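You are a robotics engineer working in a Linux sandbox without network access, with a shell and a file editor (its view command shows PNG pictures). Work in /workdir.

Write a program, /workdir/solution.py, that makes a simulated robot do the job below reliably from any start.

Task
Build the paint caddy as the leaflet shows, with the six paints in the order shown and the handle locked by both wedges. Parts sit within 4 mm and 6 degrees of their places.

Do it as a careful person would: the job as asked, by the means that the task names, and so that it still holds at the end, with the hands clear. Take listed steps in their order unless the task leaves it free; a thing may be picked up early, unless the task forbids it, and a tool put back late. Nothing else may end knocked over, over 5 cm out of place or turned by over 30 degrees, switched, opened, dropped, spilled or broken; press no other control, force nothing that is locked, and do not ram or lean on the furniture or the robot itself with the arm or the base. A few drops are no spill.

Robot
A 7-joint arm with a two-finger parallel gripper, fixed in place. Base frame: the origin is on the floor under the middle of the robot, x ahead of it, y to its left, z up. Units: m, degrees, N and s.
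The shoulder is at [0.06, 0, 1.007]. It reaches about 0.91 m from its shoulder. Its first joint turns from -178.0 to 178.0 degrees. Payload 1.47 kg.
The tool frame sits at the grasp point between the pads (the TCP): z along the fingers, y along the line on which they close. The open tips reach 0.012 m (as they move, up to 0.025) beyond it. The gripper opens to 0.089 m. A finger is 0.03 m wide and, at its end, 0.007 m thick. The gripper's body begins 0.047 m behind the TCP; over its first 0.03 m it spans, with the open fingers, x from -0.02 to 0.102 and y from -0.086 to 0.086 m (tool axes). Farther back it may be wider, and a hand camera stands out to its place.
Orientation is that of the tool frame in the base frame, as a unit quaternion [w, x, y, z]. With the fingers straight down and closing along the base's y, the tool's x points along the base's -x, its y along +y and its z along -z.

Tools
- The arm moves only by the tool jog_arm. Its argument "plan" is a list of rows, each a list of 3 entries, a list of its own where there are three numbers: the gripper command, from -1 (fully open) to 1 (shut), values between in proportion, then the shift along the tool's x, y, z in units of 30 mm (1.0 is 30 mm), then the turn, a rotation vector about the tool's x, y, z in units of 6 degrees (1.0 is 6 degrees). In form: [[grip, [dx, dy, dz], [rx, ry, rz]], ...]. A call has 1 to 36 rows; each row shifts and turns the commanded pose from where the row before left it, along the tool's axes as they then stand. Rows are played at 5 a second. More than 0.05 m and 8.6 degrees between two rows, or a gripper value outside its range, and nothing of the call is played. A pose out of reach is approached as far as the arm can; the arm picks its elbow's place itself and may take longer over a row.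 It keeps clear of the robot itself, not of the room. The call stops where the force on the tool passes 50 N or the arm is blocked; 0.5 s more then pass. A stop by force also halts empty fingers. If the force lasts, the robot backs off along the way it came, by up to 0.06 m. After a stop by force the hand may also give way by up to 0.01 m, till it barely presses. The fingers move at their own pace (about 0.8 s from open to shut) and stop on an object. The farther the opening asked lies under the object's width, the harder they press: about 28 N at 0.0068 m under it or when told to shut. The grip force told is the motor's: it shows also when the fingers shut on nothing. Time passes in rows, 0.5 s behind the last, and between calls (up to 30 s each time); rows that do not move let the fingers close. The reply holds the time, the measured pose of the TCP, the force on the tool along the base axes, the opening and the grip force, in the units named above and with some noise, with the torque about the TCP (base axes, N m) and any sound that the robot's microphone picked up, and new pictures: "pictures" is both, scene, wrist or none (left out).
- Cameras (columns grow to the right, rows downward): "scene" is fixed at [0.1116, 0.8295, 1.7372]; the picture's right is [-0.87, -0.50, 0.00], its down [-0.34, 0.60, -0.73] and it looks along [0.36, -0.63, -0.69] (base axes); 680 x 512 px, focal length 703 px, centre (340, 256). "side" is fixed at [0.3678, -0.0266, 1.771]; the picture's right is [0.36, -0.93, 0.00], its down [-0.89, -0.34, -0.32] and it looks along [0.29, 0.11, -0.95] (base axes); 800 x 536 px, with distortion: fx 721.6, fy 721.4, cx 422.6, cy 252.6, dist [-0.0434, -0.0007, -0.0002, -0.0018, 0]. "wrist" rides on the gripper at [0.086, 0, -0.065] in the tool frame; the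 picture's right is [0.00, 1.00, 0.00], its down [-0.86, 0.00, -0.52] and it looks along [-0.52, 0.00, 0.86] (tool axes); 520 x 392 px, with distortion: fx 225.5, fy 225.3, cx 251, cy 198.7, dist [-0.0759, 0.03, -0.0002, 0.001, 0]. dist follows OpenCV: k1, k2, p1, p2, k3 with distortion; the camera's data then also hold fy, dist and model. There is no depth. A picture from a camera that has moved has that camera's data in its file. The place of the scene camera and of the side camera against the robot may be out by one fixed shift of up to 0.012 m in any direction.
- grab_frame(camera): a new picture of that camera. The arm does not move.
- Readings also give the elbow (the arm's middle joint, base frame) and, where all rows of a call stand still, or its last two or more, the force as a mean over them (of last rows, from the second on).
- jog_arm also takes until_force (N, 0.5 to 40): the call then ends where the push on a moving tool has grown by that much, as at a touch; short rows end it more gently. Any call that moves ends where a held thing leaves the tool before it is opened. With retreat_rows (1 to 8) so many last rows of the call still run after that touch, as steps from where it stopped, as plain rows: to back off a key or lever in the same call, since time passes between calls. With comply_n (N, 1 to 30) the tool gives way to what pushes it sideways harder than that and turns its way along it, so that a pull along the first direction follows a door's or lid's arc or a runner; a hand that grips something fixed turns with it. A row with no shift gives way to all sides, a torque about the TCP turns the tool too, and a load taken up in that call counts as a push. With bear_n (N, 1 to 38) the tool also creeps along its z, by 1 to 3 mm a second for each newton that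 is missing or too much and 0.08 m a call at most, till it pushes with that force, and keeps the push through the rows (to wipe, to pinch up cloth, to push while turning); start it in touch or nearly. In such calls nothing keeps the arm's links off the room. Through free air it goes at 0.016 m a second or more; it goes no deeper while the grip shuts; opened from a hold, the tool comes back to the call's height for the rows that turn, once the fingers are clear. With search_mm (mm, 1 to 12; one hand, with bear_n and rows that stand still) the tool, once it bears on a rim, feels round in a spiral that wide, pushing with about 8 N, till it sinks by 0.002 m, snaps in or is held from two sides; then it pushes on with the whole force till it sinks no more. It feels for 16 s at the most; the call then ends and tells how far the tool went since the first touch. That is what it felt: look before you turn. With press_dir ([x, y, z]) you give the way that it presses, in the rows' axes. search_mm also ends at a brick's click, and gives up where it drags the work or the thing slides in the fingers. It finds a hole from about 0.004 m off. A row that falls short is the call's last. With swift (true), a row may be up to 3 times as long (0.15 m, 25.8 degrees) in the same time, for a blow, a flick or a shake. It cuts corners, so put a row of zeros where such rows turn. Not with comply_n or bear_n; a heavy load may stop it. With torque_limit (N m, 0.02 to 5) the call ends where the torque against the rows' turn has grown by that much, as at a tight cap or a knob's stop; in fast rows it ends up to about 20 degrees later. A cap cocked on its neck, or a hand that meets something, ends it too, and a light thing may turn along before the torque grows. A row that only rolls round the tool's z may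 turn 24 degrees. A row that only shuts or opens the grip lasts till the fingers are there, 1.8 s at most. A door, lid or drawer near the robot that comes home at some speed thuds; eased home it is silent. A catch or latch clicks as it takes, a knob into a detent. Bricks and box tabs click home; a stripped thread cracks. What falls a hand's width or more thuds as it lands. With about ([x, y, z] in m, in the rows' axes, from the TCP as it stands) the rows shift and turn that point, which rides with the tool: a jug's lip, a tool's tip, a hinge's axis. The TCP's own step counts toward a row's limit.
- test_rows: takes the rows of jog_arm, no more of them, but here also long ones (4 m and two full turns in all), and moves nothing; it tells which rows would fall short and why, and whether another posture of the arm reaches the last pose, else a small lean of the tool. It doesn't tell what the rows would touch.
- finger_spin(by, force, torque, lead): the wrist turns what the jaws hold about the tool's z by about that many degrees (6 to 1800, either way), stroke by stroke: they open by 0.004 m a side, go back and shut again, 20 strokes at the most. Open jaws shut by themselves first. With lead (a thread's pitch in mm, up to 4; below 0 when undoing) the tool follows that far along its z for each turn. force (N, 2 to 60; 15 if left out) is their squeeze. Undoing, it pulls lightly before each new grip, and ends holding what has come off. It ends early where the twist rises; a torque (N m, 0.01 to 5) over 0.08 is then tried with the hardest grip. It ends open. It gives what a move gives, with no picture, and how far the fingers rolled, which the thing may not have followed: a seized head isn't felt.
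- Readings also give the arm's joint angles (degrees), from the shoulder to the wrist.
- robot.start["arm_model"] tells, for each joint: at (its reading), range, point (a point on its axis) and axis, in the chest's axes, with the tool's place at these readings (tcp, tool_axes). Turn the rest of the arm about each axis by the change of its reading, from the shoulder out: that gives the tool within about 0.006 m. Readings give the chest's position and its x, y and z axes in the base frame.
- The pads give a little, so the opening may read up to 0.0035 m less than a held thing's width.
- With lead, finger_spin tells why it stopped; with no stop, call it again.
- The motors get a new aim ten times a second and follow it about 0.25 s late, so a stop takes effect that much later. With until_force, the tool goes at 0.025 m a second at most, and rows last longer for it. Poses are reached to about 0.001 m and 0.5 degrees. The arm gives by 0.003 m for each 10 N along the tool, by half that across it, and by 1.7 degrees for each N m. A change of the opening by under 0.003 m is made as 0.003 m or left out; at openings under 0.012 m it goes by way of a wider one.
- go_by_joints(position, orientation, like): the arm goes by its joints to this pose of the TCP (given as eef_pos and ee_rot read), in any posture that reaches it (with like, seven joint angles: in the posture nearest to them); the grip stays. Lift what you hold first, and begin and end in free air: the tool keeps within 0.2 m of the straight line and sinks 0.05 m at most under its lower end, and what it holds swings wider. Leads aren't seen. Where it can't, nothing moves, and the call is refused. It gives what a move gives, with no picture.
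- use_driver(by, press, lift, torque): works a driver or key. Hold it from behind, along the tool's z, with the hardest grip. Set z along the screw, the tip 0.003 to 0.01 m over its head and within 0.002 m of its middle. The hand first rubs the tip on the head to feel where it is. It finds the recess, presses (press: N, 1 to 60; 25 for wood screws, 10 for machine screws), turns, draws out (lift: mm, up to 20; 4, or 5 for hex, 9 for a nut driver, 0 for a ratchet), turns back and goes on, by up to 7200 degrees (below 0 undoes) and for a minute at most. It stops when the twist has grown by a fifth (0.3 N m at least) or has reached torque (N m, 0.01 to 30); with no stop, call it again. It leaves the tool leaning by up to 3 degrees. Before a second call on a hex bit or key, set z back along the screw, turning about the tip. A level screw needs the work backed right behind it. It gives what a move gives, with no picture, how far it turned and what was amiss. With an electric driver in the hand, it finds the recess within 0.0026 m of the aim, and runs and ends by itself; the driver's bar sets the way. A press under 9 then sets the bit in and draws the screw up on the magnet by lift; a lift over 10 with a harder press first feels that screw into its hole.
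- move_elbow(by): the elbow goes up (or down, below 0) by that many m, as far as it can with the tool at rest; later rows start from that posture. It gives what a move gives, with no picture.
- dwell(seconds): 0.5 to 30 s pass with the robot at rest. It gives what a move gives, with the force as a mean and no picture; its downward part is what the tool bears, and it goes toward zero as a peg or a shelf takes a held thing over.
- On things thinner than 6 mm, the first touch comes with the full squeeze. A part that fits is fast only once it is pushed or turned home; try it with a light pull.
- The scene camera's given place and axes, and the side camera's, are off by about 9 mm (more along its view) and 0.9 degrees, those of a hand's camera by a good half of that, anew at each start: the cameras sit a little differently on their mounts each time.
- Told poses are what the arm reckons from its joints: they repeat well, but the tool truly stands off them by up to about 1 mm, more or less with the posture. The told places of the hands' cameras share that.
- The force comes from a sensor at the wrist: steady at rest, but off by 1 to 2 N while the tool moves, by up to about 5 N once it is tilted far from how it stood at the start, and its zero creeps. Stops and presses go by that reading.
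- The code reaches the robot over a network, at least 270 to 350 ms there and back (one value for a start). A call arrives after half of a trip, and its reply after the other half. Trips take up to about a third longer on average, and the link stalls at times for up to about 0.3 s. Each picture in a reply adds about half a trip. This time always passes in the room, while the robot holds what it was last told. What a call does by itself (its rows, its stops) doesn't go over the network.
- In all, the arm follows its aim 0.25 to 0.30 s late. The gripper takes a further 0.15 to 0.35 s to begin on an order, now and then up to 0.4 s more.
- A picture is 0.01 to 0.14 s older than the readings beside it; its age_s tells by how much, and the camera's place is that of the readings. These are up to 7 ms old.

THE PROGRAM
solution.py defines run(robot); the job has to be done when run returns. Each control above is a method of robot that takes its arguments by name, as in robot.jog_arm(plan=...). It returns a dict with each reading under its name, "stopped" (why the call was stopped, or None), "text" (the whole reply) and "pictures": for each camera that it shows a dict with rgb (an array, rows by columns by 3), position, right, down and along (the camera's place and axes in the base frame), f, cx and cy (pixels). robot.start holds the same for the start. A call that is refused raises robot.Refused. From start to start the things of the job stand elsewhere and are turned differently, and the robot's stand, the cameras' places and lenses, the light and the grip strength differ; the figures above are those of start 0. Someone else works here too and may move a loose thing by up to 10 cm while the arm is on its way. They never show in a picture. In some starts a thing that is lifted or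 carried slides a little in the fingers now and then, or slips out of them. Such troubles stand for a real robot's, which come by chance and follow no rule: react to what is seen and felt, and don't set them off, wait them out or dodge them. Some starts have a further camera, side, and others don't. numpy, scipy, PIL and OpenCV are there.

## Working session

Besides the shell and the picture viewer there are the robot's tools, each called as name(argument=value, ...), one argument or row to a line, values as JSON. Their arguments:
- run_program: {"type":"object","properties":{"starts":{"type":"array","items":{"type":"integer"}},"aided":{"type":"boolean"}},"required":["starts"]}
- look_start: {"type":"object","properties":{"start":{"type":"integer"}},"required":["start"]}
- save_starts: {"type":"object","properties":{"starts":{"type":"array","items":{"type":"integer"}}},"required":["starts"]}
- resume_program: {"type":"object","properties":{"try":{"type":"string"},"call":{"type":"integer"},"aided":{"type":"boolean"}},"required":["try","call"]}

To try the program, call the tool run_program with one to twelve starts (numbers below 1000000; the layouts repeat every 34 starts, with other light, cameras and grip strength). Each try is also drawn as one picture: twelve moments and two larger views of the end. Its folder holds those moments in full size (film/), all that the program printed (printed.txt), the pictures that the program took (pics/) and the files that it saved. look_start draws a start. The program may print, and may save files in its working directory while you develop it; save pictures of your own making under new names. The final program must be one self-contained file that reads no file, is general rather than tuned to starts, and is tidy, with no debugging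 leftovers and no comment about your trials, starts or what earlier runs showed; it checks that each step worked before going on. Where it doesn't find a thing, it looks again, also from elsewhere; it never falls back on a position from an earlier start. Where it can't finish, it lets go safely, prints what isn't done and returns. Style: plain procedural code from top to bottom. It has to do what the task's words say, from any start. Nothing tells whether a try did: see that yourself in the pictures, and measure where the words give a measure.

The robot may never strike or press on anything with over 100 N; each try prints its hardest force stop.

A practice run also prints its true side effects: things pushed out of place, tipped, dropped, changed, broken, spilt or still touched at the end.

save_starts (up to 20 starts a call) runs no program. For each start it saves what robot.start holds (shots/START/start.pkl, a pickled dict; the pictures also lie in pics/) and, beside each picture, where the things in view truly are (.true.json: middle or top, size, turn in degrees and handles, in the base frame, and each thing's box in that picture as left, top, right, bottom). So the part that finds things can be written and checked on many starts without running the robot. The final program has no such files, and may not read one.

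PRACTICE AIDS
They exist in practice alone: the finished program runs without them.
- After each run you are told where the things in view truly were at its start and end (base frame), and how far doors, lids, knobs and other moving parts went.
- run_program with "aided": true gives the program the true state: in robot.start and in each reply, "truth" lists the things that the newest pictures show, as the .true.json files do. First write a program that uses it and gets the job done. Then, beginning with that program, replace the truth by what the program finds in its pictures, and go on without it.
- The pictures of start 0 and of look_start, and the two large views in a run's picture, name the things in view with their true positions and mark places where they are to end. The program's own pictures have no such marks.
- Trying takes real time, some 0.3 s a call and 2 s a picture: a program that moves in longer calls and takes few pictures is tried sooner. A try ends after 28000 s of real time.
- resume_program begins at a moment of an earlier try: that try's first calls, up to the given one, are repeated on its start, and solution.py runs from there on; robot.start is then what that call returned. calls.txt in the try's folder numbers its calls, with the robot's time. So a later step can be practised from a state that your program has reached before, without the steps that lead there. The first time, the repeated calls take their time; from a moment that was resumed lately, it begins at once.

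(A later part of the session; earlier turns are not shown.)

```bash
cd /workdir && cat src/f_build.py; cat dev.py; cat mk.py
```

```text
# ---------------------------------------------------------------- putting the parts in

def seat_of(thing):
    """Where the part belongs: a paint under its hole, a wedge in its slot."""
    if thing.shape is PAINT:
        return standing(deck.pose @ thing.seat, thing.seat[2, 3])
    if thing.shape is WEDGE:
        x, y = between(base.pose, handle.pose @ pose(y=thing.seat[1, 3]))[:2]
        return base.pose @ pose(x, np.sign(y) * max(abs(y), (abs(y) + 98.7) / 2), thing.seat[2, 3])
    return base.pose @ thing.seat


def watch_caddy(view):
    """Measures the caddy in this view, and the board too if the caddy is not where it was."""
    if arm.held is not deck:    # which hides it
        refit([view])
    if max(support(thing, [view]) for thing in (board, deck if deck.done else base)) < 0.3:
        follow_board([view])
        refit([view])
        raise Trouble('the caddy is not where it was')
    if handle.done and not is_seated(handle):
        handle.done = False
        raise Trouble('the handle has slid in its windows')


def is_seated(thing):
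    """Whether the part sits in its place. If so, its frame is made to agree with the seat's."""
    seat = base.pose @ thing.seat
    place = min(equal_poses(thing, thing.pose), key=lambda same: apart(seat, same))
    off = between(seat, place)
    if norm(off[:3]) > 3.5 or norm(off[3:5 if thing.shape is PAINT else 6]) > 5:
        return False
    if thing is handle and abs(off[1]) > 1.7:    # a post would cover a slot
        return False
    thing.pose, thing.height = place, thing.seat[2, 3]
    return True


def confirm(thing, aside=0.0):
    """Backs off from the part just let go and looks whether it sits in its place."""
    travel(within_reach(arm.aim @ pose(z=-35)), step=6)
    travel(within_reach(pose(z=35) @ arm.aim @ pose(x=aside)))
    view = look()
    if thing is not deck:    # which hides the base
        refit([view])
    thing.pose = standing(thing.pose, thing.seat[2, 3])
    fit([thing], [view], (3, 0.5 if is_long(thing) else 3, 3, 1, 1, 2))
    sunk = abs(between(base.pose @ thing.seat, thing.pose)[2]) < 3.5
    thing.lost = not (is_seen(thing, [view], 0.5) and sunk and slant(thing.pose[:3, 2]) < 4)
    thing.height = thing.seat[2, 3]
    if not thing.lost:
        measure(thing, [view])


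def put_in(thing):
    """Takes a side, the divider, the deck, a paint or a wedge and lowers it into its place."""
    def seat(view):
        watch_caddy(view)
        return seat_of(thing)

    # The rim's height over the seat, a height at which the part is surely in, and the last push.
    mouth, inside, force = ((51, 42, 4) if thing.shape is PANEL else (114, 100, 4) if thing is deck
                            else (57, 47, 4) if thing.shape is PAINT else (36, 15, 8))
    take(thing, usual_grasp(thing, thing.pose))
    # The divider and the back side pass between the posts turned, which leaves room at their ends.
    turn = pose(rz=30 if thing.shape is PANEL and thing.seat[0, 3] >= 0 else 0)
    carry_low(thing, seat_of(thing) @ pose(z=mouth + 17) @ turn)
    view = look()
    if check_hold(thing, view)[1] > 5:
        raise Trouble('it has turned in the fingers')
    place = seat(view)
    turned, straight = (place @ pose(z=mouth + 13) @ angle for angle in (turn, pose()))
    if not carry(thing, turned, straight, step=6, force=3):
        carry(thing, turned, step=6, force=15)
        raise Trouble('it met something over its place')
    place, rim = lower_into(thing, seat, mouth, inside)
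    press_home(thing, place, (rim + place[:3, 3]) / 2 if thing.shape is PANEL else rim, force)
    let_go(thing, 15 if thing is deck else 10)
    confirm(thing)


def depth_in_window(place):
    """How far the middle of a handle in this pose is past the first window; None if it is not in."""
    x, y, z = apply(inv(place), apply(in_window(0), HANDLE.middle)) - HANDLE.middle
    if np.hypot(x, z) > 5 or abs(y) > 112:
        return None
    return -y * np.sign(place[:3, 1] @ way_in()[:3, 1])


def sight_handle():
    """Measures the held handle and the caddy. Tells whether the handle still sits well in the hand."""
    view = look()
    slid, turned = check_hold(handle, view)
    watch_caddy(view)
    return slid < 7 and turned < 4


def slide_handle(*places):
    """Pushes the handle along in the windows, with a fresh look each time that it rubs."""
    for place in places:
        for _ in range(4):
            if carry(handle, place(), step=2, force=3):
                break
            sight_handle()
        else:
            raise Trouble('it jams in the windows')


def enter_first_window():
    """Brings the handle to the first window from outside, and its end into it."""
    carry_low(handle, in_window(-140))
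    for dx, dz in TRIES[:, ::-1] * 1.2:
        if not sight_handle():
            raise Trouble('it has slid in the fingers')
        carry(handle, in_window(-126), step=4)
        sight_handle()
        shift = pose(dx, 0, dz)
        carry(handle, in_window(-122) @ shift, step=2)
        if carry(handle, in_window(-113) @ shift, step=1, force=3):
            return shift
        carry(handle, in_window(-126), step=4, force=15)
    raise Trouble('it does not go into the first window')


def enter_second_window():
    """Slides the handle on until its end is in the second window. Gives its pitch and yaw."""
    for dx, dz in TRIES[:, ::-1] * 1.2:
        carry(handle, in_window(55), step=3, force=4)
        sight_handle()
        aim = np.degrees(np.array([dz, dx]) / 176)
        carry(handle, in_window(59, *aim), step=2)
        if carry(handle, in_window(68, *aim), step=1, force=3):
            return aim
    raise Trouble('it does not go into the second window')


def rest_handle(along):
    """Lets the handle go where it lies on the sills."""
    sight_handle()
    carry(handle, in_window(along) @ pose(z=-0.7), step=1.5)
    let_go(handle, 14)
    handle.height = handle.seat[2, 3]


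def put_handle_in():
    """Pushes the handle into the first window until it balances, then takes it again inside."""
    along, shift = depth_in_window(handle.pose), pose()
    handle.pose = min(equal_poses(handle, handle.pose), key=lambda same: apart(in_window(0), same)
                      ) if along is not None else handle.pose
    if along is None or along < -10:
        take(handle, usual_grasp(handle, handle.pose))
        if along is None:
            along, shift = -113, pose(*enter_first_window()[:3, 3] / 2)
        slide_handle(*(lambda depth=depth: in_window(depth) @ shift
                       for depth in range(-100, 1, 25) if depth > along))
        rest_handle(0)
        along = 0
    ahead = 25 - along if along < 70 else 0
    take(handle, grasp(hand(0, ahead, 19, -90), 18, 36))
    aim = enter_second_window() if along < 70 else (0, 0)
    slide_handle(lambda: in_window(88, *aim))
    rest_handle(90.5)
    confirm(handle, ahead + 15)    # from where an end shows


# ---------------------------------------------------------------- the job

def free_the_hand():
    """Puts the held thing down where it is safe."""
    thing = arm.held
    along = depth_in_window(held_at(thing)) if thing is handle else None
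    if along is not None and along > -10:
        rest_handle(along if along > 70 else 0)
        return
    if along is not None:
        carry(handle, in_window(-140), step=4, force=15)
    put_down(thing)


def next_step(thing):
    """Does what the part needs next, as things now stand."""
    if arm.held:
        free_the_hand()
    elif thing.lost:
        search(thing)
    elif is_seated(thing):
        thing.done = True
    elif thing is handle and depth_in_window(thing.pose) is not None:
        put_handle_in()
    else:
        place = None if thing.height is None else ready_pose(thing, thing.pose, relief(thing))
        if place is None:
            stand_up(thing)
        else:
            thing.pose = place
            put_handle_in() if thing is handle else put_in(thing)


def inspect():
    """Looks at the finished caddy from three sides. What has left its place is no longer done."""
    rise()
    views = [look_from(15, y, side, 20, 260) for y, side in ((-20, 90), (20, -90), (0, 0))]
    refit(views)
    for thing in STEPS:
        if sum(len(visible_edges(view, thing)) for view in views) > 60:
            fit([thing], views, (1, 1, 1, 0.5, 0.5, 1))
            thing.done = support(thing, views) > 0.4 and is_seated(thing)
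            thing.lost = not thing.done


def build():
    """Works through the leaflet until all parts sit in their places, or one fails too often."""
    troubles = []
    for _ in range(150):
        thing = next((thing for thing in STEPS if not thing.done), None)
        try:
            if thing:
                next_step(thing)
                continue
            inspect()
            if all(thing.done for thing in STEPS):
                return
        except Trouble as trouble:
            troubles.append(thing.name if thing else 'last look')
            print(f'{troubles[-1]}: {trouble}')
            if troubles.count(troubles[-1]) >= 8:
                return


def withdraw():
    """Puts down what is still held and takes the hand clear."""
    if arm.held:
        try:
            free_the_hand()
        except Trouble:
            if arm.held:
                move(pose(z=-250) @ arm.aim, step=3, until_force=3)
                let_go(arm.held, 14)
    if board.pose is not None:
        rise()


def begin(robot):
    arm.robot = robot
    arm.shoulder = 1000 * np.add(robot.start['chest position'], robot.start['arm_model']['point'][1])
    note(robot.start)
    arm.aim = arm.tool


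def run(robot):
    begin(robot)
    for stage in (lambda: (survey(), build()), withdraw):
        try:
            stage()
        except (Trouble, robot.Refused) as trouble:
            print('Stopped:', trouble)
    left = [thing.name for thing in STEPS if not thing.done]
    print('Not done: ' + ', '.join(left) if left else 'The caddy is built.')

# ======== development wrapper
import pickle, time, traceback, sys
np.set_printoptions(precision=2, suppress=True, linewidth=200)
LOG = []; DV = dict(calls=0, last=None, truth={}, t=0, notes=[], quiet=0); OUT = open('log.txt', 'w')
def _rel(T):
    o = base.pose if base.pose is not None else np.eye(4)
    return between(o, T)
_print = print
def _say(*a): _print('#%d t%.0f' % (DV['calls'], DV['t']), *a, file=OUT, flush=True)
def print(*a): _say('NOTE', *a); DV['notes'].append('#%d ' % DV['calls'] + ' '.join(map(str, a)))
class Spy:
    def __init__(s, r): s.r = r; s.start = r.start; s.Refused = r.Refused
    def __getattr__(s, n):
        f = getattr(s.r, n)
        def g(**k):
            DV['calls'] += 1
            try: r = f(**k)
            except s.Refused as e: DV['calls'] -= 0; _say('  REFUSED', n, str(e)[:200]); raise
            DV['last'] = r; DV['t'] = r.get('time', DV['t'])
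            if 'thud' in r['text']: _say('  SOUND thud')
            if r.get('stopped') and 'as was asked' not in r['stopped']: _say('  STOPPED', r['stopped'], r['joint angles'])
            return r
        return g
def _mid(t): return apply(held_at(t), t.shape.middle)
def _snap():
    return dict(arm={k: v for k, v in vars(arm).items() if k not in ('robot', 'held')}, held=arm.held and arm.held.name,
                things={t.name: {k: v for k, v in vars(t).items() if k not in ('shape', 'views')} for t in THINGS})
_look, _move, _fit, _inspect, _set_gap, _run, _check_hold, _spot, _settle, _next, _take, _put_at, _carry_low = look, move, fit, inspect, set_gap, run, check_hold, spot, settle, next_step, take, put_at, carry_low
def look():
    v = _look(); v.call = DV['calls']
    truth = DV['last'].get('truth', [])
    LOG.append(dict(call=v.call, tool=v.tool, gap=v.gap, dist=v.dist, focal=v.focal, centre=v.centre, before=pickle.dumps(_snap()), truth=truth))
    if len(LOG) > 1: LOG[-2].setdefault('after', LOG[-1]['before'])
    held = arm.held
    for t in truth:
        c = 1000 * np.array(t['centre']); old = DV['truth'].setdefault(t['name'], [])
        new = not any(norm(c - o) < 2.5 and abs(t['tilt'] - k) < 2 for o, k in old)
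        if held and norm(c - _mid(held)) < 25 and held.name.split()[-1] in t['name']:
            _say('   HELD truth-est', v.tool[:3, :3].T @ (c - _mid(held)), 'yaw', t['yaw'], 'tilt', t['tilt'], 'est', _rel(held_at(held))[3:])
        elif new and len(LOG) > 10 and base.pose is not None: _say('   truth', t['name'], apply(inv(base.pose), c), t['yaw'], t['tilt'])
        if new: old.append((c, t['tilt']))
    return v
def move(*g, **k):
    if LOG: LOG[-1].setdefault('after', pickle.dumps(_snap()))
    ok = _move(*g, **k); r = DV['last']
    if 'until_force' in k or not ok:
        _say('  move', 'ok  ' if ok else 'STOP', _rel(held_at(arm.held) if arm.held else arm.tool @ pose(rx=180)), 'err', between(arm.aim, arm.tool), 'F', r['ft_force'], r['wrist_torque'])
    return ok
def fit(things, views, *a, **k):
    old = [(t.pose, t.hold) for t in things]
    _fit(things, views, *a, **k)
    if not DV['quiet'] and len(things) == 1 and base.pose is not None:
        for t, (p, h) in zip(things, old):
            _say('  fit', t.name, between(p, t.pose), 'sup %.2f' % support(t, views), _rel(t.pose) if t is not base else 'board %.2f' % support(board, views))
def check_hold(t, v):
    h = t.hold; DV['quiet'] += 1
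    try: r = _check_hold(t, v)
    finally: DV['quiet'] -= 1
    _say('  hold', between(PADS, t.hold @ inv(h) @ PADS), 'sup %.2f' % support(t, [v]), 'slid %.1f turned %.1f' % r, 'SLID' if r[0] > 3 or r[1] > 2.5 else ''); return r
def spot(t, views, x, y):
    DV['quiet'] += 1; t0 = time.time()
    pickle.dump(dict(name=t.name, calls=[v.call for v in views], x=x, y=y, snap=pickle.dumps(_snap())), open('spot_%d.pkl' % DV['calls'], 'wb'))
    try: r = _spot(t, views, x, y)
    finally: DV['quiet'] -= 1
    _say('  SPOT', t.name, r, '%.0fs' % (time.time() - t0), 'sup %.2f' % support(t, views) if r else ''); return r
def settle(t):
    _settle(t); _say('  SETTLED mid', apply(inv(base.pose) @ t.pose, t.shape.middle), 'rot', _rel(t.pose)[3:], 'slant %.0f' % slant(t.pose[:3, 2]), 'height', t.height)
def take(t, w):
    _say('  TAKE', t.name, 'tool', between(np.eye(4), w.tool), 'w', w.width, w.opening, 'slack', between(np.eye(4), w.slack)[4].round(), 'att', attitude(t.pose @ w.slack @ w.tool)); _take(t, w)
def put_at(t, p):
    _say('  PUT', t.name, _rel(p), 'att', attitude(p @ inv(t.hold))); _put_at(t, p)
def carry_low(t, goal):
    todo = INJECT.get(t.name) or INJECT.get(t.name.split()[-1]); DV.setdefault('n', {}); n = DV['n'][t.name] = DV['n'].get(t.name, 0) + 1
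    t0 = time.time(); places = low_way(t, goal, 26 if t.shape is PAINT else 19) if todo or ROUTES else None
    if places: _say('  ROUTE %.0fs' % (time.time() - t0), len(places), ' '.join(str(_rel(p)[[0, 1, 2, 5]].round().astype(int)) for p in places[::max(1, len(places) // 8)] + places[-1:]))
    if todo and n == 1 and RND.random() < todo[0]:
        k = int(RND.uniform(*todo[1:3]) * (len(places) - 3)) + 1
        carry(t, *places[:k]); held, arm.held = arm.held, None; arm.grip = 1 - (arm.width + 5) / 44.4
        kick = pose(0, 0, todo[3] * RND.random(), *RND.normal(size=3) * todo[4]) if len(todo) > 3 else pose()
        if len(todo) > 3: arm.grip = 1.0; carry(t, pose(z=kick[2, 3]) @ places[k]); carry(t, pose(z=kick[2, 3]) @ places[k] @ about(t.shape.middle, *between(pose(), kick)[3:])); arm.grip = 1 - (arm.width + 12) / 44.4; places[k:] = [held_at(t)] * 3
        _say('  INJECT', _rel(held_at(t))); carry(t, *places[k:k + 3]); t.lost = True; leave(t); raise Trouble('injected drop')
    _carry_low(t, goal)
def set_gap(g):
    _set_gap(g)
    if g == 0: _say('  shut', round(arm.gap, 1), DV['last']['grip_force'], DV['last']['ft_force'])
def next_step(t):
    if DV.get('cur') is not t: _say('=====', t.name); DV['cur'] = t; DV['parts'] = DV.get('parts', 0) + 1
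    if RESUME and DV['parts'] > RESUME[2] or len(DV['notes']) > MAXN: raise KeyboardInterrupt
    pickle.dump(_snap(), open('state_%d.pkl' % DV['calls'], 'wb')); _say('--- step'); _next(t)
def inspect():
    _say('===== inspect'); _inspect()
def run(robot):
    global RND
    RND = np.random.default_rng(int(np.asarray(robot.start['pictures']['wrist']['rgb']).sum()) if 'wrist' in robot.start.get('pictures', {}) else 0)
    robot = Spy(robot)
    try:
        if RESUME is None: _run(robot)
        else:
            begin(robot); DV['calls'] = RESUME[0]; s = pickle.loads(RESUME[1]); vars(arm).update(s['arm'])
            for t in THINGS:
                vars(t).update({k: v for k, v in s['things'][t.name].items() if k not in ('seat', 'rack')})
                if t.name == s['held']: arm.held = t
                elif t.height is None and not t.done: t.lost = True
            LOG.extend([{}] * 10)
            build(); withdraw()
    except KeyboardInterrupt: pass
    except Exception: traceback.print_exc(file=OUT); _print(traceback.format_exc()[-700:])
    _say('end', [t.name for t in STEPS if not t.done]); _print('; '.join(DV['notes'])[-500:]); _print('left:', [t.name for t in STEPS if not t.done]); pickle.dump([l for l in LOG if 'call' in l], open('log.pkl', 'wb'))
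import sys,glob,os
src=''.join(open(f).read() for f in sorted(glob.glob('src/*.py')))
if len(sys.argv)>1 and sys.argv[1]=='final': open('solution.py','w').write(src); sys.exit()
res='None'
if len(sys.argv)>2: res=repr((int(sys.argv[2]),open(f'runs/{sys.argv[1]}/state_{sys.argv[2]}.pkl','rb').read(),int(sys.argv[3]) if len(sys.argv)>3 else 99))
open('solution.py','w').write(src+open('dev.py').read()+'RESUME='+res+'\nINJECT='+os.environ.get('INJ','{}')+'\nMAXN='+os.environ.get('MAXN','6')+'\nROUTES='+os.environ.get('ROUTES','0')+'\n')
```

```bash
cd /workdir && cat dv.py ed.py t10.py st.py lg.sh dv2.py; ls runs | tail -5; ls runs/023* | head -30
```

```text
import pickle,sys,glob,time
exec(''.join(open(f).read() for f in sorted(glob.glob('src/*.py'))))
np.set_printoptions(precision=2,suppress=True,linewidth=170)
def restore(b):
    s=pickle.loads(b)
    if 'arm' in s: vars(arm).update(s['arm'])
    else: arm.lens=s['lens']; arm.aim=arm.tool=s['aim']; arm.shoulder=np.array([60,0,1007.]); arm.gap=30
    arm.held=None
    for t in THINGS:
        vars(t).update({k:v for k,v in s['things'][t.name].items() if k not in('seat','rack')})
        if t.hold is not None: arm.held=t
class Run:
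    def __init__(s,r):
        s.r='runs/'+r; s.log=pickle.load(open(s.r+'/log.pkl','rb')); s.f=sorted(glob.glob(s.r+'/pics/*wrist.png'),key=lambda f:int(f.split('/')[-1].split('_')[0]))
        s.f=s.f[-len(s.log):]; s.calls=[l['call'] for l in s.log]
    def view(s,c,when='after'):
        i=s.calls.index(c); l=s.log[i]; rgb=cv2.imread(s.f[i])[:,:,::-1]
        v=SimpleNamespace(rgb=rgb,image=cv2.GaussianBlur(rgb.astype(np.float32),(0,0),0.6),name=s.r[5:]+' #%d'%c,truth=l.get('truth',[]),**{k:l[k] for k in('tool','gap','dist','focal','centre')})
        if when: restore(l.get(when,l['before']))
        return v
def draw(v,things=None,s=2):
    im=cv2.resize(np.ascontiguousarray(v.rgb),None,fx=s,fy=s,interpolation=cv2.INTER_CUBIC)
    for t in THINGS if things is None else things:
        if t.pose is None or t.lost: continue
        e=visible_edges(v,t)
        for u in pixels(v,apply(inv(camera(v))@pose_in(v,t),e[:,:3])): cv2.circle(im,tuple(np.round(((u+.5)*s-.5)*16).astype(int)),12,(0,0,255) if t.hold is None else (0,255,0),-1,cv2.LINE_AA,4)
    cv2.putText(im,v.name,(4,14),0,0.5,(255,0,0))
    return im
def tile(ims,cols,out='pics/a.png'):
    h=max(i.shape[0] for i in ims);w=max(i.shape[1] for i in ims)
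    W=np.zeros((h*((len(ims)+cols-1)//cols),w*cols,3),np.uint8)
    for i,m in enumerate(ims): W[h*(i//cols):h*(i//cols)+m.shape[0],w*(i%cols):w*(i%cols)+m.shape[1]]=m
    cv2.imwrite(out,W[:,:,::-1])
def sub(f,a,b,n=1):
    f='src/'+f if not f.startswith('dev') else f
    s=open(f).read()
    assert s.count(a)>=1,(f,a)
    assert n==0 or s.count(a)==n,(f,a,s.count(a))
    open(f,'w').write(s.replace(a,b))
def block(f,start,end,new):
    f='src/'+f if not f.startswith('dev') else f
    s=open(f).read(); i=s.index(start); j=s.index(end,i) if end else len(s)
    open(f,'w').write(s[:i]+new+s[j:])
from dv import *
import sys
# t10 run call name : plan the stand-up from a saved state
restore(open(f'runs/{sys.argv[1]}/state_{sys.argv[2]}.pkl','rb').read())
t=[t for t in THINGS if t.name.startswith(sys.argv[3])][0]
class Done(Exception): pass
def take(thing,w): print('TAKE',between(np.eye(4),w.tool),w.width,w.opening,attitude(thing.pose@w.slack@w.tool))
def move(*a,**k): pass
def put_at(t,p): print('PUT',between(base.pose,p))
t0=time.time()
exec(open('src/e_take.py').read()[open('src/e_take.py').read().index('def stand_up'):])
stand_up(t); print(time.time()-t0)
import sys,re,glob
for r in sorted(glob.glob('runs/'+sys.argv[1]+'*')):
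    print('==',r); cur='';prev=0;stops=0;out=[]
    for l in open(r+'/log.txt'):
        l=re.sub(r' +',' ',l.strip())
        if '=====' in l:
            if stops>2: out.append(f'{cur} stops {stops}')
            cur=l.split('===== ')[1];prev=0;stops=0
        elif 'HELD truth' in l:
            d=[float(x) for x in l[l.index('[')+1:l.index(']')].split()]
            if max(map(abs,d))>2.4: out.append(f'{cur} {l[:70]}')
        elif 'move STOP' in l: stops+=1
        elif any(k in l for k in('SLID','FAILED','SOUND','STOPPED','Stopped','Error','left:','NOTE')): out.append(cur+': '+l[:200])
    print('\n'.join('   '+o for o in out))
#!/bin/bash
# lg.sh run from to [filter]
awk -v a=$2 -v b=$3 '{n=substr($1,2)+0; if(n>=a && n<=b) print}' runs/$1/log.txt | sed -E 's/ +/ /g; s/\[ /[/g; s/ \]/]/g' | grep -v "${4:-zzzz}" | cut -c1-175
import sys
from dv import *
s=float(sys.argv[1]); ims=[]
for a in sys.argv[3:]:
    r,c=a.split(':'); R=Run(r); c=min(R.calls,key=lambda k:abs(k-int(c.rstrip('n'))))
    ims.append(draw(R.view(c),things=[] if a.endswith('n') else None,s=s))
tile(ims,int(sys.argv[2]))
023_start3
023_start30
023_start31
023_start32
023_start33
runs/023_start13:
calls.txt
film
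film.png
log.pkl
log.txt
pics
printed.txt
solution.py
spot_199.pkl
spot_225.pkl
spot_238.pkl
spot_251.pkl
spot_264.pkl
spot_277.pkl
spot_290.pkl
spot_303.pkl
spot_47.pkl
state_110.pkl
state_134.pkl
state_158.pkl
state_184.pkl
state_199.pkl
state_21.pkl
state_210.pkl
state_225.pkl
state_238.pkl
state_251.pkl
state_264.pkl
state_277.pkl
```

```bash
cd /workdir && python st.py 023 | cut -c1-260; python st.py 022 | cut -c1-260
```

```text
== runs/023_start13
   front side: #32 t83 NOTE front side: injected drop
   blue paint: #210 t556 NOTE blue paint: injected drop
   blue paint: #225 t584 NOTE blue paint: there is no way to stand it up
   blue paint: #238 t620 NOTE blue paint: there is no way to stand it up
   blue paint: #251 t656 NOTE blue paint: there is no way to stand it up
   blue paint: #264 t690 NOTE blue paint: there is no way to stand it up
   blue paint: #277 t725 NOTE blue paint: there is no way to stand it up
   blue paint: #290 t760 NOTE blue paint: there is no way to stand it up
   blue paint: #303 t795 NOTE blue paint: there is no way to stand it up
   blue paint: #303 t795 NOTE Not done: blue paint, purple paint, red paint, orange paint, yellow paint, handle, left wedge, right wedge
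== runs/023_start16
   front side: #32 t90 NOTE front side: injected drop
   back side: #81 t213 NOTE back side: injected drop
   divider: #146 t379 STOPPED stopped in row 10: the held thing left the tool; the commanded pose is now the measured one [21.3, 38.9, 2.4, 85.9, -1.6, 55.0, -65.4]
   divider: #146 t379 NOTE divider: it slipped out of the fingers
   divider: #218 t574 STOPPED stopped in row 10: the held thing left the tool; the commanded pose is now the measured one [1.1, 24.9, 4.0, 105.3, -2.3, 49.5, -84.4]
   divider: #218 t574 NOTE divider: it slipped out of the fingers
   divider stops 5
   deck: #283 t732 SOUND thud
   deck: #283 t732 NOTE deck: injected drop
   deck: #305 t787 NOTE deck: the hand does not get round it
   deck: #330 t847 NOTE deck: the fingers have missed it
   deck: #352 t903 NOTE deck: the hand does not get round it
   deck: #374 t959 NOTE deck: the hand does not get round it
   deck: #399 t1018 NOTE deck: the fingers have missed it
   deck: #424 t1080 NOTE deck: the fingers have missed it
   deck: #446 t1137 NOTE deck: the hand does not get round it
   deck: #448 t1141 NOTE Not done: deck, green paint, blue paint, purple paint, red paint, orange paint, yellow paint, handle, left wedge, right wedge
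== runs/023_start19
   back side: #56 t152 NOTE back side: injected drop
   divider: #107 t280 NOTE divider: injected drop
   deck: #175 t467 NOTE deck: injected drop
   deck: #200 t524 NOTE deck: the fingers have missed it
   deck: #225 t582 NOTE deck: the fingers have missed it
   deck: #250 t642 NOTE deck: the fingers have missed it
   deck: #275 t701 NOTE deck: the fingers have missed it
   deck: #300 t759 NOTE deck: the fingers have missed it
   deck: #325 t816 NOTE deck: the fingers have missed it
   deck: #350 t873 NOTE deck: the fingers have missed it
   deck: #352 t877 NOTE Not done: deck, green paint, blue paint, purple paint, red paint, orange paint, yellow paint, handle, left wedge, right wedge
== runs/023_start25
   front side: #57 t151 NOTE front side: injected drop
   front side: #113 t304 NOTE front side: the fingers have missed it
   front side: #140 t375 NOTE front side: the fingers have missed it
   front side: #167 t446 NOTE front side: the fingers have missed it
   front side: #194 t516 NOTE front side: the fingers have missed it
   front side: #221 t589 NOTE front side: the fingers have missed it
   front side: #248 t659 NOTE front side: the fingers have missed it
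   front side: #275 t732 NOTE front side: the fingers have missed it
   front side: #278 t740 NOTE Not done: front side, back side, divider, deck, green paint, blue paint, purple paint, red paint, orange paint, yellow paint, handle, left wedge, right wedge
== runs/023_start27
   front side #33 t96 HELD truth-est [ 0.29 0.4 18.2 ] yaw -90.0 tilt 0 est [-0.05 -
   front side: #33 t96 hold [ 0.02 -0.23 10.49 -0.2 -3.56 0.2 ] sup 0.91 slid 10.5 turned 3.6 SLID
   front side #35 t99 HELD truth-est [0.62 0.06 7.31] yaw -90.0 tilt 4 est [-0.01 -0
   front side: #35 t99 hold [ 0.01 -0.05 0. -0.07 0. 0.03] sup 0.80 slid 10.5 turned 3.6 SLID
   front side #39 t107 HELD truth-est [1.07 0.63 7.43] yaw -90.0 tilt 4 est [-0.11 0
   front side: #39 t107 hold [-0. -0.04 -0. -0.03 0. 0.04] sup 0.78 slid 10.5 turned 3.6 SLID
   front side #43 t114 HELD truth-est [0.76 0.75 7.51] yaw -90.0 tilt 4 est [-0.1 0.
   front side: #43 t114 hold [ 0.01 -0.02 -0. -0.02 0. 0.02] sup 0.75 slid 10.5 turned 3.6 SLID
   front side #47 t121 HELD truth-est [ 0.45 -0.23 7.3 ] yaw -90.0 tilt 4 est [-0.06
   front side: #47 t121 hold [ 0.02 -0. -0. 0. 0. 0.03] sup 0.84 slid 10.5 turned 3.6 SLID
   front side #51 t128 HELD truth-est [0.66 0.41 6.81] yaw -89.0 tilt 4 est [-0.07 0
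   front side: #51 t128 hold [-0.02 0.04 -0. -0. 0. -0.05] sup 0.82 slid 10.5 turned 3.6 SLID
   front side #55 t134 HELD truth-est [0.56 0.14 6.8 ] yaw -89.0 tilt 4 est [-0.03 -
   front side: #55 t134 hold [ 0.01 -0.04 -0. -0.01 0. 0.09] sup 0.80 slid 10.5 turned 3.6 SLID
   front side #59 t141 HELD truth-est [0.43 0.57 7.29] yaw -89.0 tilt 4 est [-0.04 -
   front side: #59 t141 hold [-0.01 0.01 -0. 0.01 0. -0.06] sup 0.76 slid 10.5 turned 3.6 SLID
   front side #63 t148 HELD truth-est [0.16 0.08 7.08] yaw -89.0 tilt 4 est [-0.06 -
   front side: #63 t148 hold [-0. -0.01 -0. 0.02 0. 0.07] sup 0.78 slid 10.5 turned 3.6 SLID
   front side #67 t156 HELD truth-est [0.44 0.5 7.59] yaw -89.0 tilt 4 est [-0.07 -0
   front side: #67 t156 hold [-0.01 -0.01 0. -0.06 -0. 0.01] sup 0.78 slid 10.5 turned 3.6 SLID
   front side #71 t163 HELD truth-est [0.06 0.78 7.57] yaw -89.0 tilt 4 est [-0.09 0
   front side: #71 t163 hold [-0.02 -0.02 -0. 0.06 0. -0.06] sup 0.82 slid 10.5 turned 3.6 SLID
   front side #75 t170 HELD truth-est [ 0.31 -0.29 7.09] yaw -89.0 tilt 4 est [-0.07
   front side: #75 t170 hold [ 0. 0.03 -0. 0.01 0. -0.01] sup 0.82 slid 10.5 turned 3.6 SLID
   front side #78 t175 HELD truth-est [0.96 0.25 7.32] yaw -90.0 tilt 4 est [-0.2 0.
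   front side: #78 t175 hold [ 0.02 -0. -0. 0.04 0. 0.04] sup 0.75 slid 10.5 turned 3.6 SLID
   front side #82 t183 HELD truth-est [1.03 0.01 7.34] yaw -90.0 tilt 4 est [ 0.15 -
   front side: #82 t183 hold [ 0. 0.03 0. -0.07 0. -0.07] sup 0.73 slid 10.5 turned 3.6 SLID
   front side #86 t191 HELD truth-est [0.07 0.34 7.88] yaw -90.0 tilt 4 est [ 0.17 -
   front side: #86 t191 hold [-0.06 -0.02 -0. -0. 0. 0.02] sup 0.84 slid 10.5 turned 3.6 SLID
   front side: #89 t197 NOTE front side: it does not go in
   front side stops 17
   back side: #134 t289 NOTE back side: injected drop
   back side #210 t494 HELD truth-est [-0.58 -0.06 3.64] yaw -89.0 tilt 4 est [-0.3
   back side: #215 t507 NOTE back side: it does not go home
   back side #233 t566 HELD truth-est [-0.79 -0.28 13.78] yaw -60.0 tilt 4 est [-0.
   back side: #233 t566 hold [ 0.26 -0.07 12.05 -0.06 0. 0.06] sup 0.82 slid 12.1 turned 0.1 SLID
   back side: #235 t572 hold [ 0.24 0.02 -0. -0.03 0. 0.04] sup 0.82 slid 12.1 turned 0.1 SLID
   back side stops 7
   divider: #257 t623 NOTE divider: injected drop
   green paint: #346 t857 STOPPED stopped in row 6: the held thing left the tool; the commanded pose is now the measured one [-29.5, 36.8, -2.2, 80.1, 1.7, 63.3, 57.9]
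   green paint: #346 t857 NOTE green paint: it slipped out of the fingers
   yellow paint: #494 t1256 STOPPED stopped in row 5: the held thing left the tool; the commanded pose is now the measured one [-25.4, 39.3, 4.8, 76.0, -3.3, 64.7, -110.4]
   yellow paint: #494 t1256 NOTE yellow paint: it slipped out of the fingers
   handle: #544 t1381 NOTE handle: injected drop
   handle stops 3
   left wedge: #640 t1615 NOTE left wedge: injected drop
   right wedge: #687 t1727 NOTE right wedge: injected drop
   right wedge: #712 t1786 STOPPED stopped in row 25: the held thing left the tool; the commanded pose is now the measured one [1.3, 21.5, 3.7, 113.6, -2.7, 41.1, 6.5]
   right wedge: #712 t1786 NOTE right wedge: it slipped out of the fingers
   inspect: #755 t1898 NOTE The caddy is built.
== runs/023_start28
   deck: #122 t337 NOTE deck: injected drop
   deck: #137 t364 NOTE deck: there is no way to stand it up
   deck: #162 t432 NOTE deck: there is no way to stand it up
   deck: #175 t469 NOTE deck: there is no way to stand it up
   deck: #188 t505 NOTE deck: there is no way to stand it up
   deck: #201 t542 NOTE deck: there is no way to stand it up
   deck: #226 t614 NOTE deck: there is no way to stand it up
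   deck: #251 t685 NOTE deck: there is no way to stand it up
   deck: #251 t685 NOTE Not done: deck, green paint, blue paint, purple paint, red paint, orange paint, yellow paint, handle, left wedge, right wedge
== runs/023_start29
   front side: #32 t88 NOTE front side: injected drop
   back side: #81 t208 NOTE back side: injected drop
   back side: #137 t361 NOTE back side: the fingers have missed it
   back side: #158 t417 NOTE back side: it is not where it was
   back side stops 3
   divider #228 t603 HELD truth-est [-1.1 1.07 24.5 ] yaw -90.0 tilt 5 est [ 0.45
   divider: #228 t603 hold [ 0.01 0.41 1.13 -0.13 -2.64 0.19] sup 0.65 slid 1.2 turned 2.7 SLID
   divider: #228 t603 NOTE divider: it met something on its way
   divider: #230 t611 STOPPED stopped in row 4: the held thing left the tool; the commanded pose is now the measured one [21.2, 26.2, 4.0, 105.9, -1.1, 45.3, -64.8]
   divider: #230 t611 NOTE divider: it slipped out of the fingers
   divider stops 4
   deck #297 t801 HELD truth-est [-0.43 -0.25 5.28] yaw -90.0 tilt 0 est [ 0.0
   deck: #297 t801 hold [ 0.3 -0.29 5.76 0.09 -0.13 0.39] sup 0.90 slid 5.8 turned 0.4 SLID
   deck: #299 t804 hold [ 0.02 -0.03 0. 0.02 0. 0.01] sup 0.90 slid 5.8 turned 0.4 SLID
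   green paint: #320 t855 NOTE green paint: injected drop
   green paint: #322 t858 SOUND thud
   orange paint: #445 t1187 NOTE orange paint: injected drop
   left wedge: #561 t1466 NOTE left wedge: the hand does not get round it
   right wedge: #610 t1594 NOTE right wedge: injected drop
   right wedge stops 3
   inspect: #657 t1716 NOTE The caddy is built.
== runs/023_start3
   front side stops 8
   deck: #135 t351 NOTE deck: injected drop
   deck: #161 t410 NOTE deck: the fingers have missed it
   green paint: #233 t638 NOTE green paint: injected drop
   handle: #425 t1127 NOTE handle: it is not where it was
   handle: #452 t1191 NOTE handle: injected drop
   handle: #534 t1380 NOTE handle: it jams in the windows
   handle stops 6
   inspect: #607 t1564 NOTE The caddy is built.
== runs/023_start30
   front side: #32 t84 NOTE front side: injected drop
   front side stops 7
   deck: #240 t683 SOUND thud
   deck: #240 t683 NOTE deck: injected drop
   deck: #265 t743 NOTE deck: the fingers have missed it
   deck: #290 t805 NOTE deck: the fingers have missed it
   deck: #315 t866 NOTE deck: the fingers have missed it
   deck: #340 t927 NOTE deck: the fingers have missed it
   deck: #365 t987 NOTE deck: the fingers have missed it
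   deck: #390 t1045 NOTE deck: the fingers have missed it
   deck: #415 t1105 NOTE deck: the fingers have missed it
   deck: #417 t1109 NOTE Not done: deck, green paint, blue paint, purple paint, red paint, orange paint, yellow paint, handle, left wedge, right wedge
== runs/023_start31
   front side: #33 t92 NOTE front side: injected drop
   divider: #108 t284 NOTE divider: injected drop
   red paint: #309 t825 NOTE red paint: injected drop
   handle: #407 t1065 NOTE handle: injected drop
   handle: #429 t1123 NOTE handle: the hand does not get round it
   right wedge: #542 t1425 NOTE right wedge: injected drop
   inspect: #607 t1609 NOTE The caddy is built.
== runs/023_start32
   front side: #32 t87 NOTE front side: injected drop
   divider: #107 t280 NOTE divider: the hand does not get round it
   purple paint: #232 t624 NOTE purple paint: injected drop
   yellow paint: #345 t913 NOTE yellow paint: injected drop
   yellow paint stops 3
   handle: #433 t1129 NOTE handle: it is not where it was
   left wedge: #521 t1341 NOTE left wedge: injected drop
   right wedge: #569 t1459 NOTE right wedge: injected drop
   inspect: #613 t1579 NOTE The caddy is built.
== runs/023_start33
   front side: #33 t98 hold [-0.35 -0.24 4.68 0.15 0.41 0.29] sup 0.86 slid 4.7 turned 0.5 SLID
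   front side #35 t102 HELD truth-est [ 0. -0.02 -5.21] yaw -90.0 tilt 0 est [-0.01 
   front side: #35 t102 hold [-0. -0.1 0. 0.09 -0. 0.07] sup 0.82 slid 4.7 turned 0.6 SLID
   back side: #57 t163 NOTE back side: injected drop
   deck: #131 t362 NOTE deck: injected drop
   deck: #194 t526 NOTE deck: it is not to be seen
   deck: #255 t702 NOTE deck: it is not to be seen
   deck: #316 t872 NOTE deck: it is not to be seen
   deck: #348 t967 NOTE deck: the hand does not get round it
   deck: #411 t1130 NOTE deck: it is not to be seen
   deck: #472 t1299 NOTE deck: it is not to be seen
   deck: #533 t1468 NOTE deck: it is not to be seen
   deck: #533 t1468 NOTE Not done: deck, green paint, blue paint, purple paint, red paint, orange paint, yellow paint, handle, left wedge, right wedge
== runs/022_start11
   divider #83 t220 HELD truth-est [ 2.41 0.06 -0.09] yaw -60.0 tilt 0 est [-0.14
   inspect: #372 t940 NOTE The caddy is built.
== runs/022_start13
   front side #33 t95 HELD truth-est [-1.36 -0.32 3.84] yaw -90.0 tilt 0 est [ 0.05 
   front side #35 t98 HELD truth-est [-1.27 0. 4.64] yaw -90.0 tilt 0 est [ 0.07 -0.
   front side #39 t104 HELD truth-est [-1.91 0.29 3.53] yaw -90.0 tilt 0 est [0.18 0
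   divider #102 t268 HELD truth-est [ 5.73 -0.57 18.34] yaw -60.0 tilt 0 est [-0.
   divider: #102 t268 hold [-0.71 -0.09 14.26 0.11 -0.34 -0.05] sup 0.95 slid 14.3 turned 0.4 SLID
   divider #105 t274 HELD truth-est [6.84 0.56 4.14] yaw -79.0 tilt 1 est [ 0.09 
   divider: #105 t274 hold [-0. 0.04 0. 0.08 -0. -0.06] sup 0.93 slid 14.3 turned 0.4 SLID
   divider #108 t278 HELD truth-est [ 7.16 -0.99 -9.54] yaw -91.0 tilt 3 est [ 0.
   divider: #108 t278 hold [ 2.05 -0.42 -14.42 0.09 -3.08 -0.27] sup 0.93 slid 12.9 turned 3.4 SLID
   divider #112 t287 HELD truth-est [ 8.86 0.3 -2.63] yaw -92.0 tilt 13 est [-0.2
   divider: #112 t287 hold [-3.11 0.16 2.69 -0.12 11.89 0.2 ] sup 0.96 slid 15.4 turned 8.5 SLID
   divider: #112 t287 NOTE divider: it has turned in the fingers
   divider #115 t302 HELD truth-est [8.01 0.25 0.72] yaw -92.0 tilt 11 est [11.53
   divider: #115 t302 hold [ 0.03 0.01 0. 0.04 -0. 0.18] sup 0.83 slid 15.4 turned 8.5 SLID
   divider: #115 t302 NOTE divider: it met something on its way
   divider #118 t307 HELD truth-est [7.93 0.34 2.42] yaw -93.0 tilt 7 est [11.15 
   divider: #118 t307 hold [ 1.43 -0.05 -0.01 -0.1 -5.02 -0.04] sup 0.93 slid 15.2 turned 3.5 SLID
   divider: #118 t307 NOTE divider: it met something on its way
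   divider #121 t312 HELD truth-est [7.54 0.52 1.14] yaw -94.0 tilt 6 est [ 5.34 
   divider: #121 t312 hold [ 0.01 -0.01 0. 0.06 -0. -0.02] sup 0.91 slid 15.2 turned 3.5 SLID
   divider: #121 t312 NOTE divider: it met something on its way
   divider #124 t317 HELD truth-est [7.23 0.04 0.42] yaw -93.0 tilt 6 est [ 5.52 
   divider: #124 t317 hold [ 0.08 -0.03 0. 0.02 0. 0.01] sup 0.96 slid 15.2 turned 3.5 SLID
   divider: #124 t317 NOTE divider: it met something on its way
   divider #127 t322 HELD truth-est [7.11 0.47 1.57] yaw -93.0 tilt 4 est [ 5.37 
   divider: #127 t322 hold [ 0.17 -0.01 0. 0.02 0. 0.02] sup 0.93 slid 15.2 turned 3.5 SLID
   divider: #127 t322 NOTE divider: it met something on its way
   divider #130 t327 HELD truth-est [5.78 0.14 2.44] yaw -93.0 tilt 2 est [ 5.22 
   divider: #130 t327 hold [ 0.88 -0. 0.11 -0.07 -3.46 0.05] sup 1.00 slid 15.3 turned 0.1 SLID
   divider: #130 t327 NOTE divider: it met something on its way
== runs/022_start16
   front side: #31 t82 STOPPED stopped in row 9: the held thing left the tool; the commanded pose is now the measured one [24.7, 40.4, 3.5, 83.3, -2.7, 56.4, -61.2]
   front side: #31 t82 NOTE front side: it slipped out of the fingers
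   front side: #46 t111 NOTE front side: there is no way to stand it up
   front side: #46 t111 NOTE front side: there is no way to stand it up
   front side: #46 t111 NOTE front side: there is no way to stand it up
   front side: #46 t111 NOTE front side: there is no way to stand it up
   front side: #46 t111 NOTE front side: there is no way to stand it up
   front side: #46 t111 NOTE front side: there is no way to stand it up
== runs/022_start18
   red paint #206 t564 HELD truth-est [-1.76 -0.09 13.59] yaw -81.0 tilt 1 est [ 0.
   red paint: #206 t564 hold [-0.04 0.28 13.99 -0.2 -0. 0. ] sup 0.71 slid 14.0 turned 0.2 SLID
   red paint: #208 t567 hold [-0.03 0. 0. -0.17 -0. 0. ] sup 0.81 slid 14.0 turned 0.4 SLID
   inspect: #365 t960 NOTE The caddy is built.
== runs/022_start19
   back side: #61 t164 STOPPED stopped in row 10: the held thing left the tool; the commanded pose is now the measured one [2.6, 49.7, 4.4, 59.8, -3.4, 71.0, -113.2]
   back side: #61 t164 NOTE back side: it slipped out of the fingers
   deck #156 t405 HELD truth-est [0.44 0.57 3.7 ] yaw -91.0 tilt 0 est [-0.02 
   deck: #156 t405 hold [0.37 0.06 4.79 0.11 0. 0.47] sup 0.76 slid 4.8 turned 0.5 SLID
   deck: #158 t410 hold [ 0.05 0.02 -0. 0.08 0. 0.04] sup 0.78 slid 4.8 turned 0.5 SLID
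   deck: #166 t433 NOTE deck: there is no way to stand it up
   deck: #166 t433 NOTE deck: there is no way to stand it up
   deck: #166 t433 NOTE deck: there is no way to stand it up
   deck: #166 t433 NOTE deck: there is no way to stand it up
   deck: #166 t433 NOTE deck: there is no way to stand it up
   deck: #166 t433 NOTE deck: there is no way to stand it up
== runs/022_start20
   green paint stops 3
   right wedge: #415 t1088 STOPPED stopped in row 16: the held thing left the tool; the commanded pose is now the measured one [-2.9, 27.9, -12.6, 96.3, 6.9, 56.5, -18.5]
   right wedge: #415 t1088 NOTE right wedge: it slipped out of the fingers
   inspect: #457 t1188 NOTE The caddy is built.
== runs/022_start22
   front side stops 4
   divider #141 t368 HELD truth-est [ 1.3 -0.2 -7.22] yaw -90.0 tilt 0 est [-0.11
   divider #144 t373 HELD truth-est [ 1.48 0.31 -8.19] yaw -90.0 tilt 0 est [-0.2
   divider #147 t378 HELD truth-est [ 1.15 0.45 -13.73] yaw -90.0 tilt 0 est [0.0
   divider #150 t383 HELD truth-est [ 1.56 -0.12 -17.21] yaw -90.0 tilt 0 est [-0
   divider #153 t387 HELD truth-est [ 1.73 -0.46 -23.8 ] yaw -90.0 tilt 0 est [ 0
   divider #159 t399 HELD truth-est [ 1.43 0.31 -15.59] yaw -90.0 tilt 1 est [-0.
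   divider #162 t403 HELD truth-est [ 1.65 -0.17 -24.38] yaw -90.0 tilt 1 est [-0
   divider: #176 t428 NOTE divider: it does not go in
   divider stops 15
   orange paint #341 t890 HELD truth-est [-1.38 0.36 3.69] yaw -100.0 tilt 0 est [-0.0
   orange paint: #341 t890 hold [-0.05 -0.01 4.25 0.01 0. -0. ] sup 0.73 slid 4.3 turned 0.0 SLID
   orange paint: #343 t893 hold [-0.19 -0.09 -0. 0.02 0. 0. ] sup 0.78 slid 4.3 turned 0.0 SLID
   right wedge: #456 t1175 STOPPED stopped in row 20: the held thing left the tool; the commanded pose is now the measured one [4.7, 6.2, -10.9, 132.4, 1.8, 41.5, -7.5]
   right wedge: #456 t1175 NOTE right wedge: it slipped out of the fingers
   inspect: #499 t1290 NOTE The caddy is built.
== runs/022_start23
   inspect: #392 t1020 NOTE The caddy is built.
== runs/022_start24
   blue paint #161 t438 HELD truth-est [ 0.68 -0.06 15.66] yaw -80.0 tilt 0 est [-0.
   blue paint: #161 t438 hold [ 0.19 -0.1 16.79 0.04 0. 0. ] sup 0.61 slid 16.8 turned 0.0 SLID
   blue paint: #163 t441 hold [ 0.1 -0.07 -0. 0. 0. 0. ] sup 0.61 slid 16.8 turned 0.0 SLID
   red paint #210 t566 HELD truth-est [0.47 0.19 3.52] yaw -81.0 tilt 0 est [-0.08 
   red paint: #210 t566 hold [ 0.11 -0.17 4.09 -0.01 0. -0. ] sup 0.82 slid 4.1 turned 0.0 SLID
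   red paint: #212 t569 hold [ 0.12 -0.03 -0. -0.03 0. 0. ] sup 0.86 slid 4.1 turned 0.0 SLID
   left wedge: #354 t908 NOTE left wedge: the handle has slid in its windows
   left wedge stops 6
   inspect: #435 t1120 NOTE The caddy is built.
== runs/022_start31
   back side #58 t162 HELD truth-est [-0.42 -0.21 2.93] yaw -60.0 tilt 0 est [ 0.03
   deck #107 t295 HELD truth-est [-0.05 -0.14 4.72] yaw -90.0 tilt 1 est [ 0.0
   deck: #107 t295 hold [ 0.1 -0.18 5.29 0.26 0. 0.3 ] sup 0.84 slid 5.3 turned 0.4 SLID
   deck: #109 t299 hold [ 0.01 0.01 -0. 0.1 0. 0.01] sup 0.81 slid 5.3 turned 0.5 SLID
   blue paint: #155 t427 STOPPED stopped in row 13: the held thing left the tool; the commanded pose is now the measured one [-6.1, 1.9, 10.2, 130.5, -0.4, 47.7, 4.3]
   blue paint: #155 t427 NOTE blue paint: it slipped out of the fingers
   handle #350 t896 HELD truth-est [-3.99 0.17 -0.18] yaw -90.0 tilt 0 est [-0.1
   handle #366 t921 HELD truth-est [-6.71 -0.03 0.06] yaw -90.0 tilt 0 est [-0.1
   left wedge: #383 t967 NOTE left wedge: the handle has slid in its windows
   handle #408 t1029 HELD truth-est [-7.05 0.14 -0.25] yaw -90.0 tilt 0 est [-0.
   handle #424 t1056 HELD truth-est [-8.23 -0.67 -0.18] yaw -90.0 tilt 0 est [-0
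   left wedge: #498 t1239 NOTE left wedge: it does not go in
   left wedge: #581 t1456 NOTE left wedge: it does not go in
   left wedge: #664 t1672 NOTE left wedge: it does not go in
   left wedge: #751 t1894 NOTE left wedge: it does not go in
   left wedge #783 t1987 HELD truth-est [-2.41 0.02 0.61] yaw -90.0 tilt 0 est [-0.0
   left wedge #795 t2015 HELD truth-est [-2.47 -0.17 1.11] yaw -90.0 tilt 0 est [-0.
   left wedge #803 t2033 HELD truth-est [-2.59 -0.39 0.31] yaw -90.0 tilt 0 est [-0.
   left wedge #807 t2042 HELD truth-est [-2.74 0.04 0.51] yaw -90.0 tilt 1 est [ 0.3
   left wedge: #830 t2098 NOTE left wedge: it does not go in
== runs/022_start7
   back side: #57 t164 STOPPED stopped in row 10: the held thing left the tool; the commanded pose is now the measured one [-3.6, 36.3, 0.2, 82.2, -0.1, 61.4, -123.5]
   back side: #57 t164 NOTE back side: it slipped out of the fingers
   back side stops 3
   red paint #281 t783 HELD truth-est [ 0.61 -0.33 3.65] yaw -82.0 tilt 0 est [ 0.0
   inspect: #438 t1183 NOTE The caddy is built.
== runs/022_start9
   red paint: #223 t609 STOPPED stopped in row 24: the held thing left the tool; the commanded pose is now the measured one [-2.7, 17.7, 3.7, 109.7, -1.4, 52.7, 91.7]
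   red paint: #223 t609 NOTE red paint: it slipped out of the fingers
   right wedge: #388 t1016 STOPPED stopped in row 1: the held thing left the tool; the commanded pose is now the measured one [11.5, 15.0, -4.4, 122.1, 1.8, 42.8, 6.0]
   right wedge: #388 t1016 NOTE right wedge: it slipped out of the fingers
   right wedge #416 t1094 HELD truth-est [-2.78 -0.12 -1.18] yaw -90.0 tilt 0 est [ 0
   right wedge #418 t1096 HELD truth-est [-2.63 0.16 0.02] yaw -90.0 tilt 0 est [ 0.0
   inspect: #432 t1129 NOTE The caddy is built.
```

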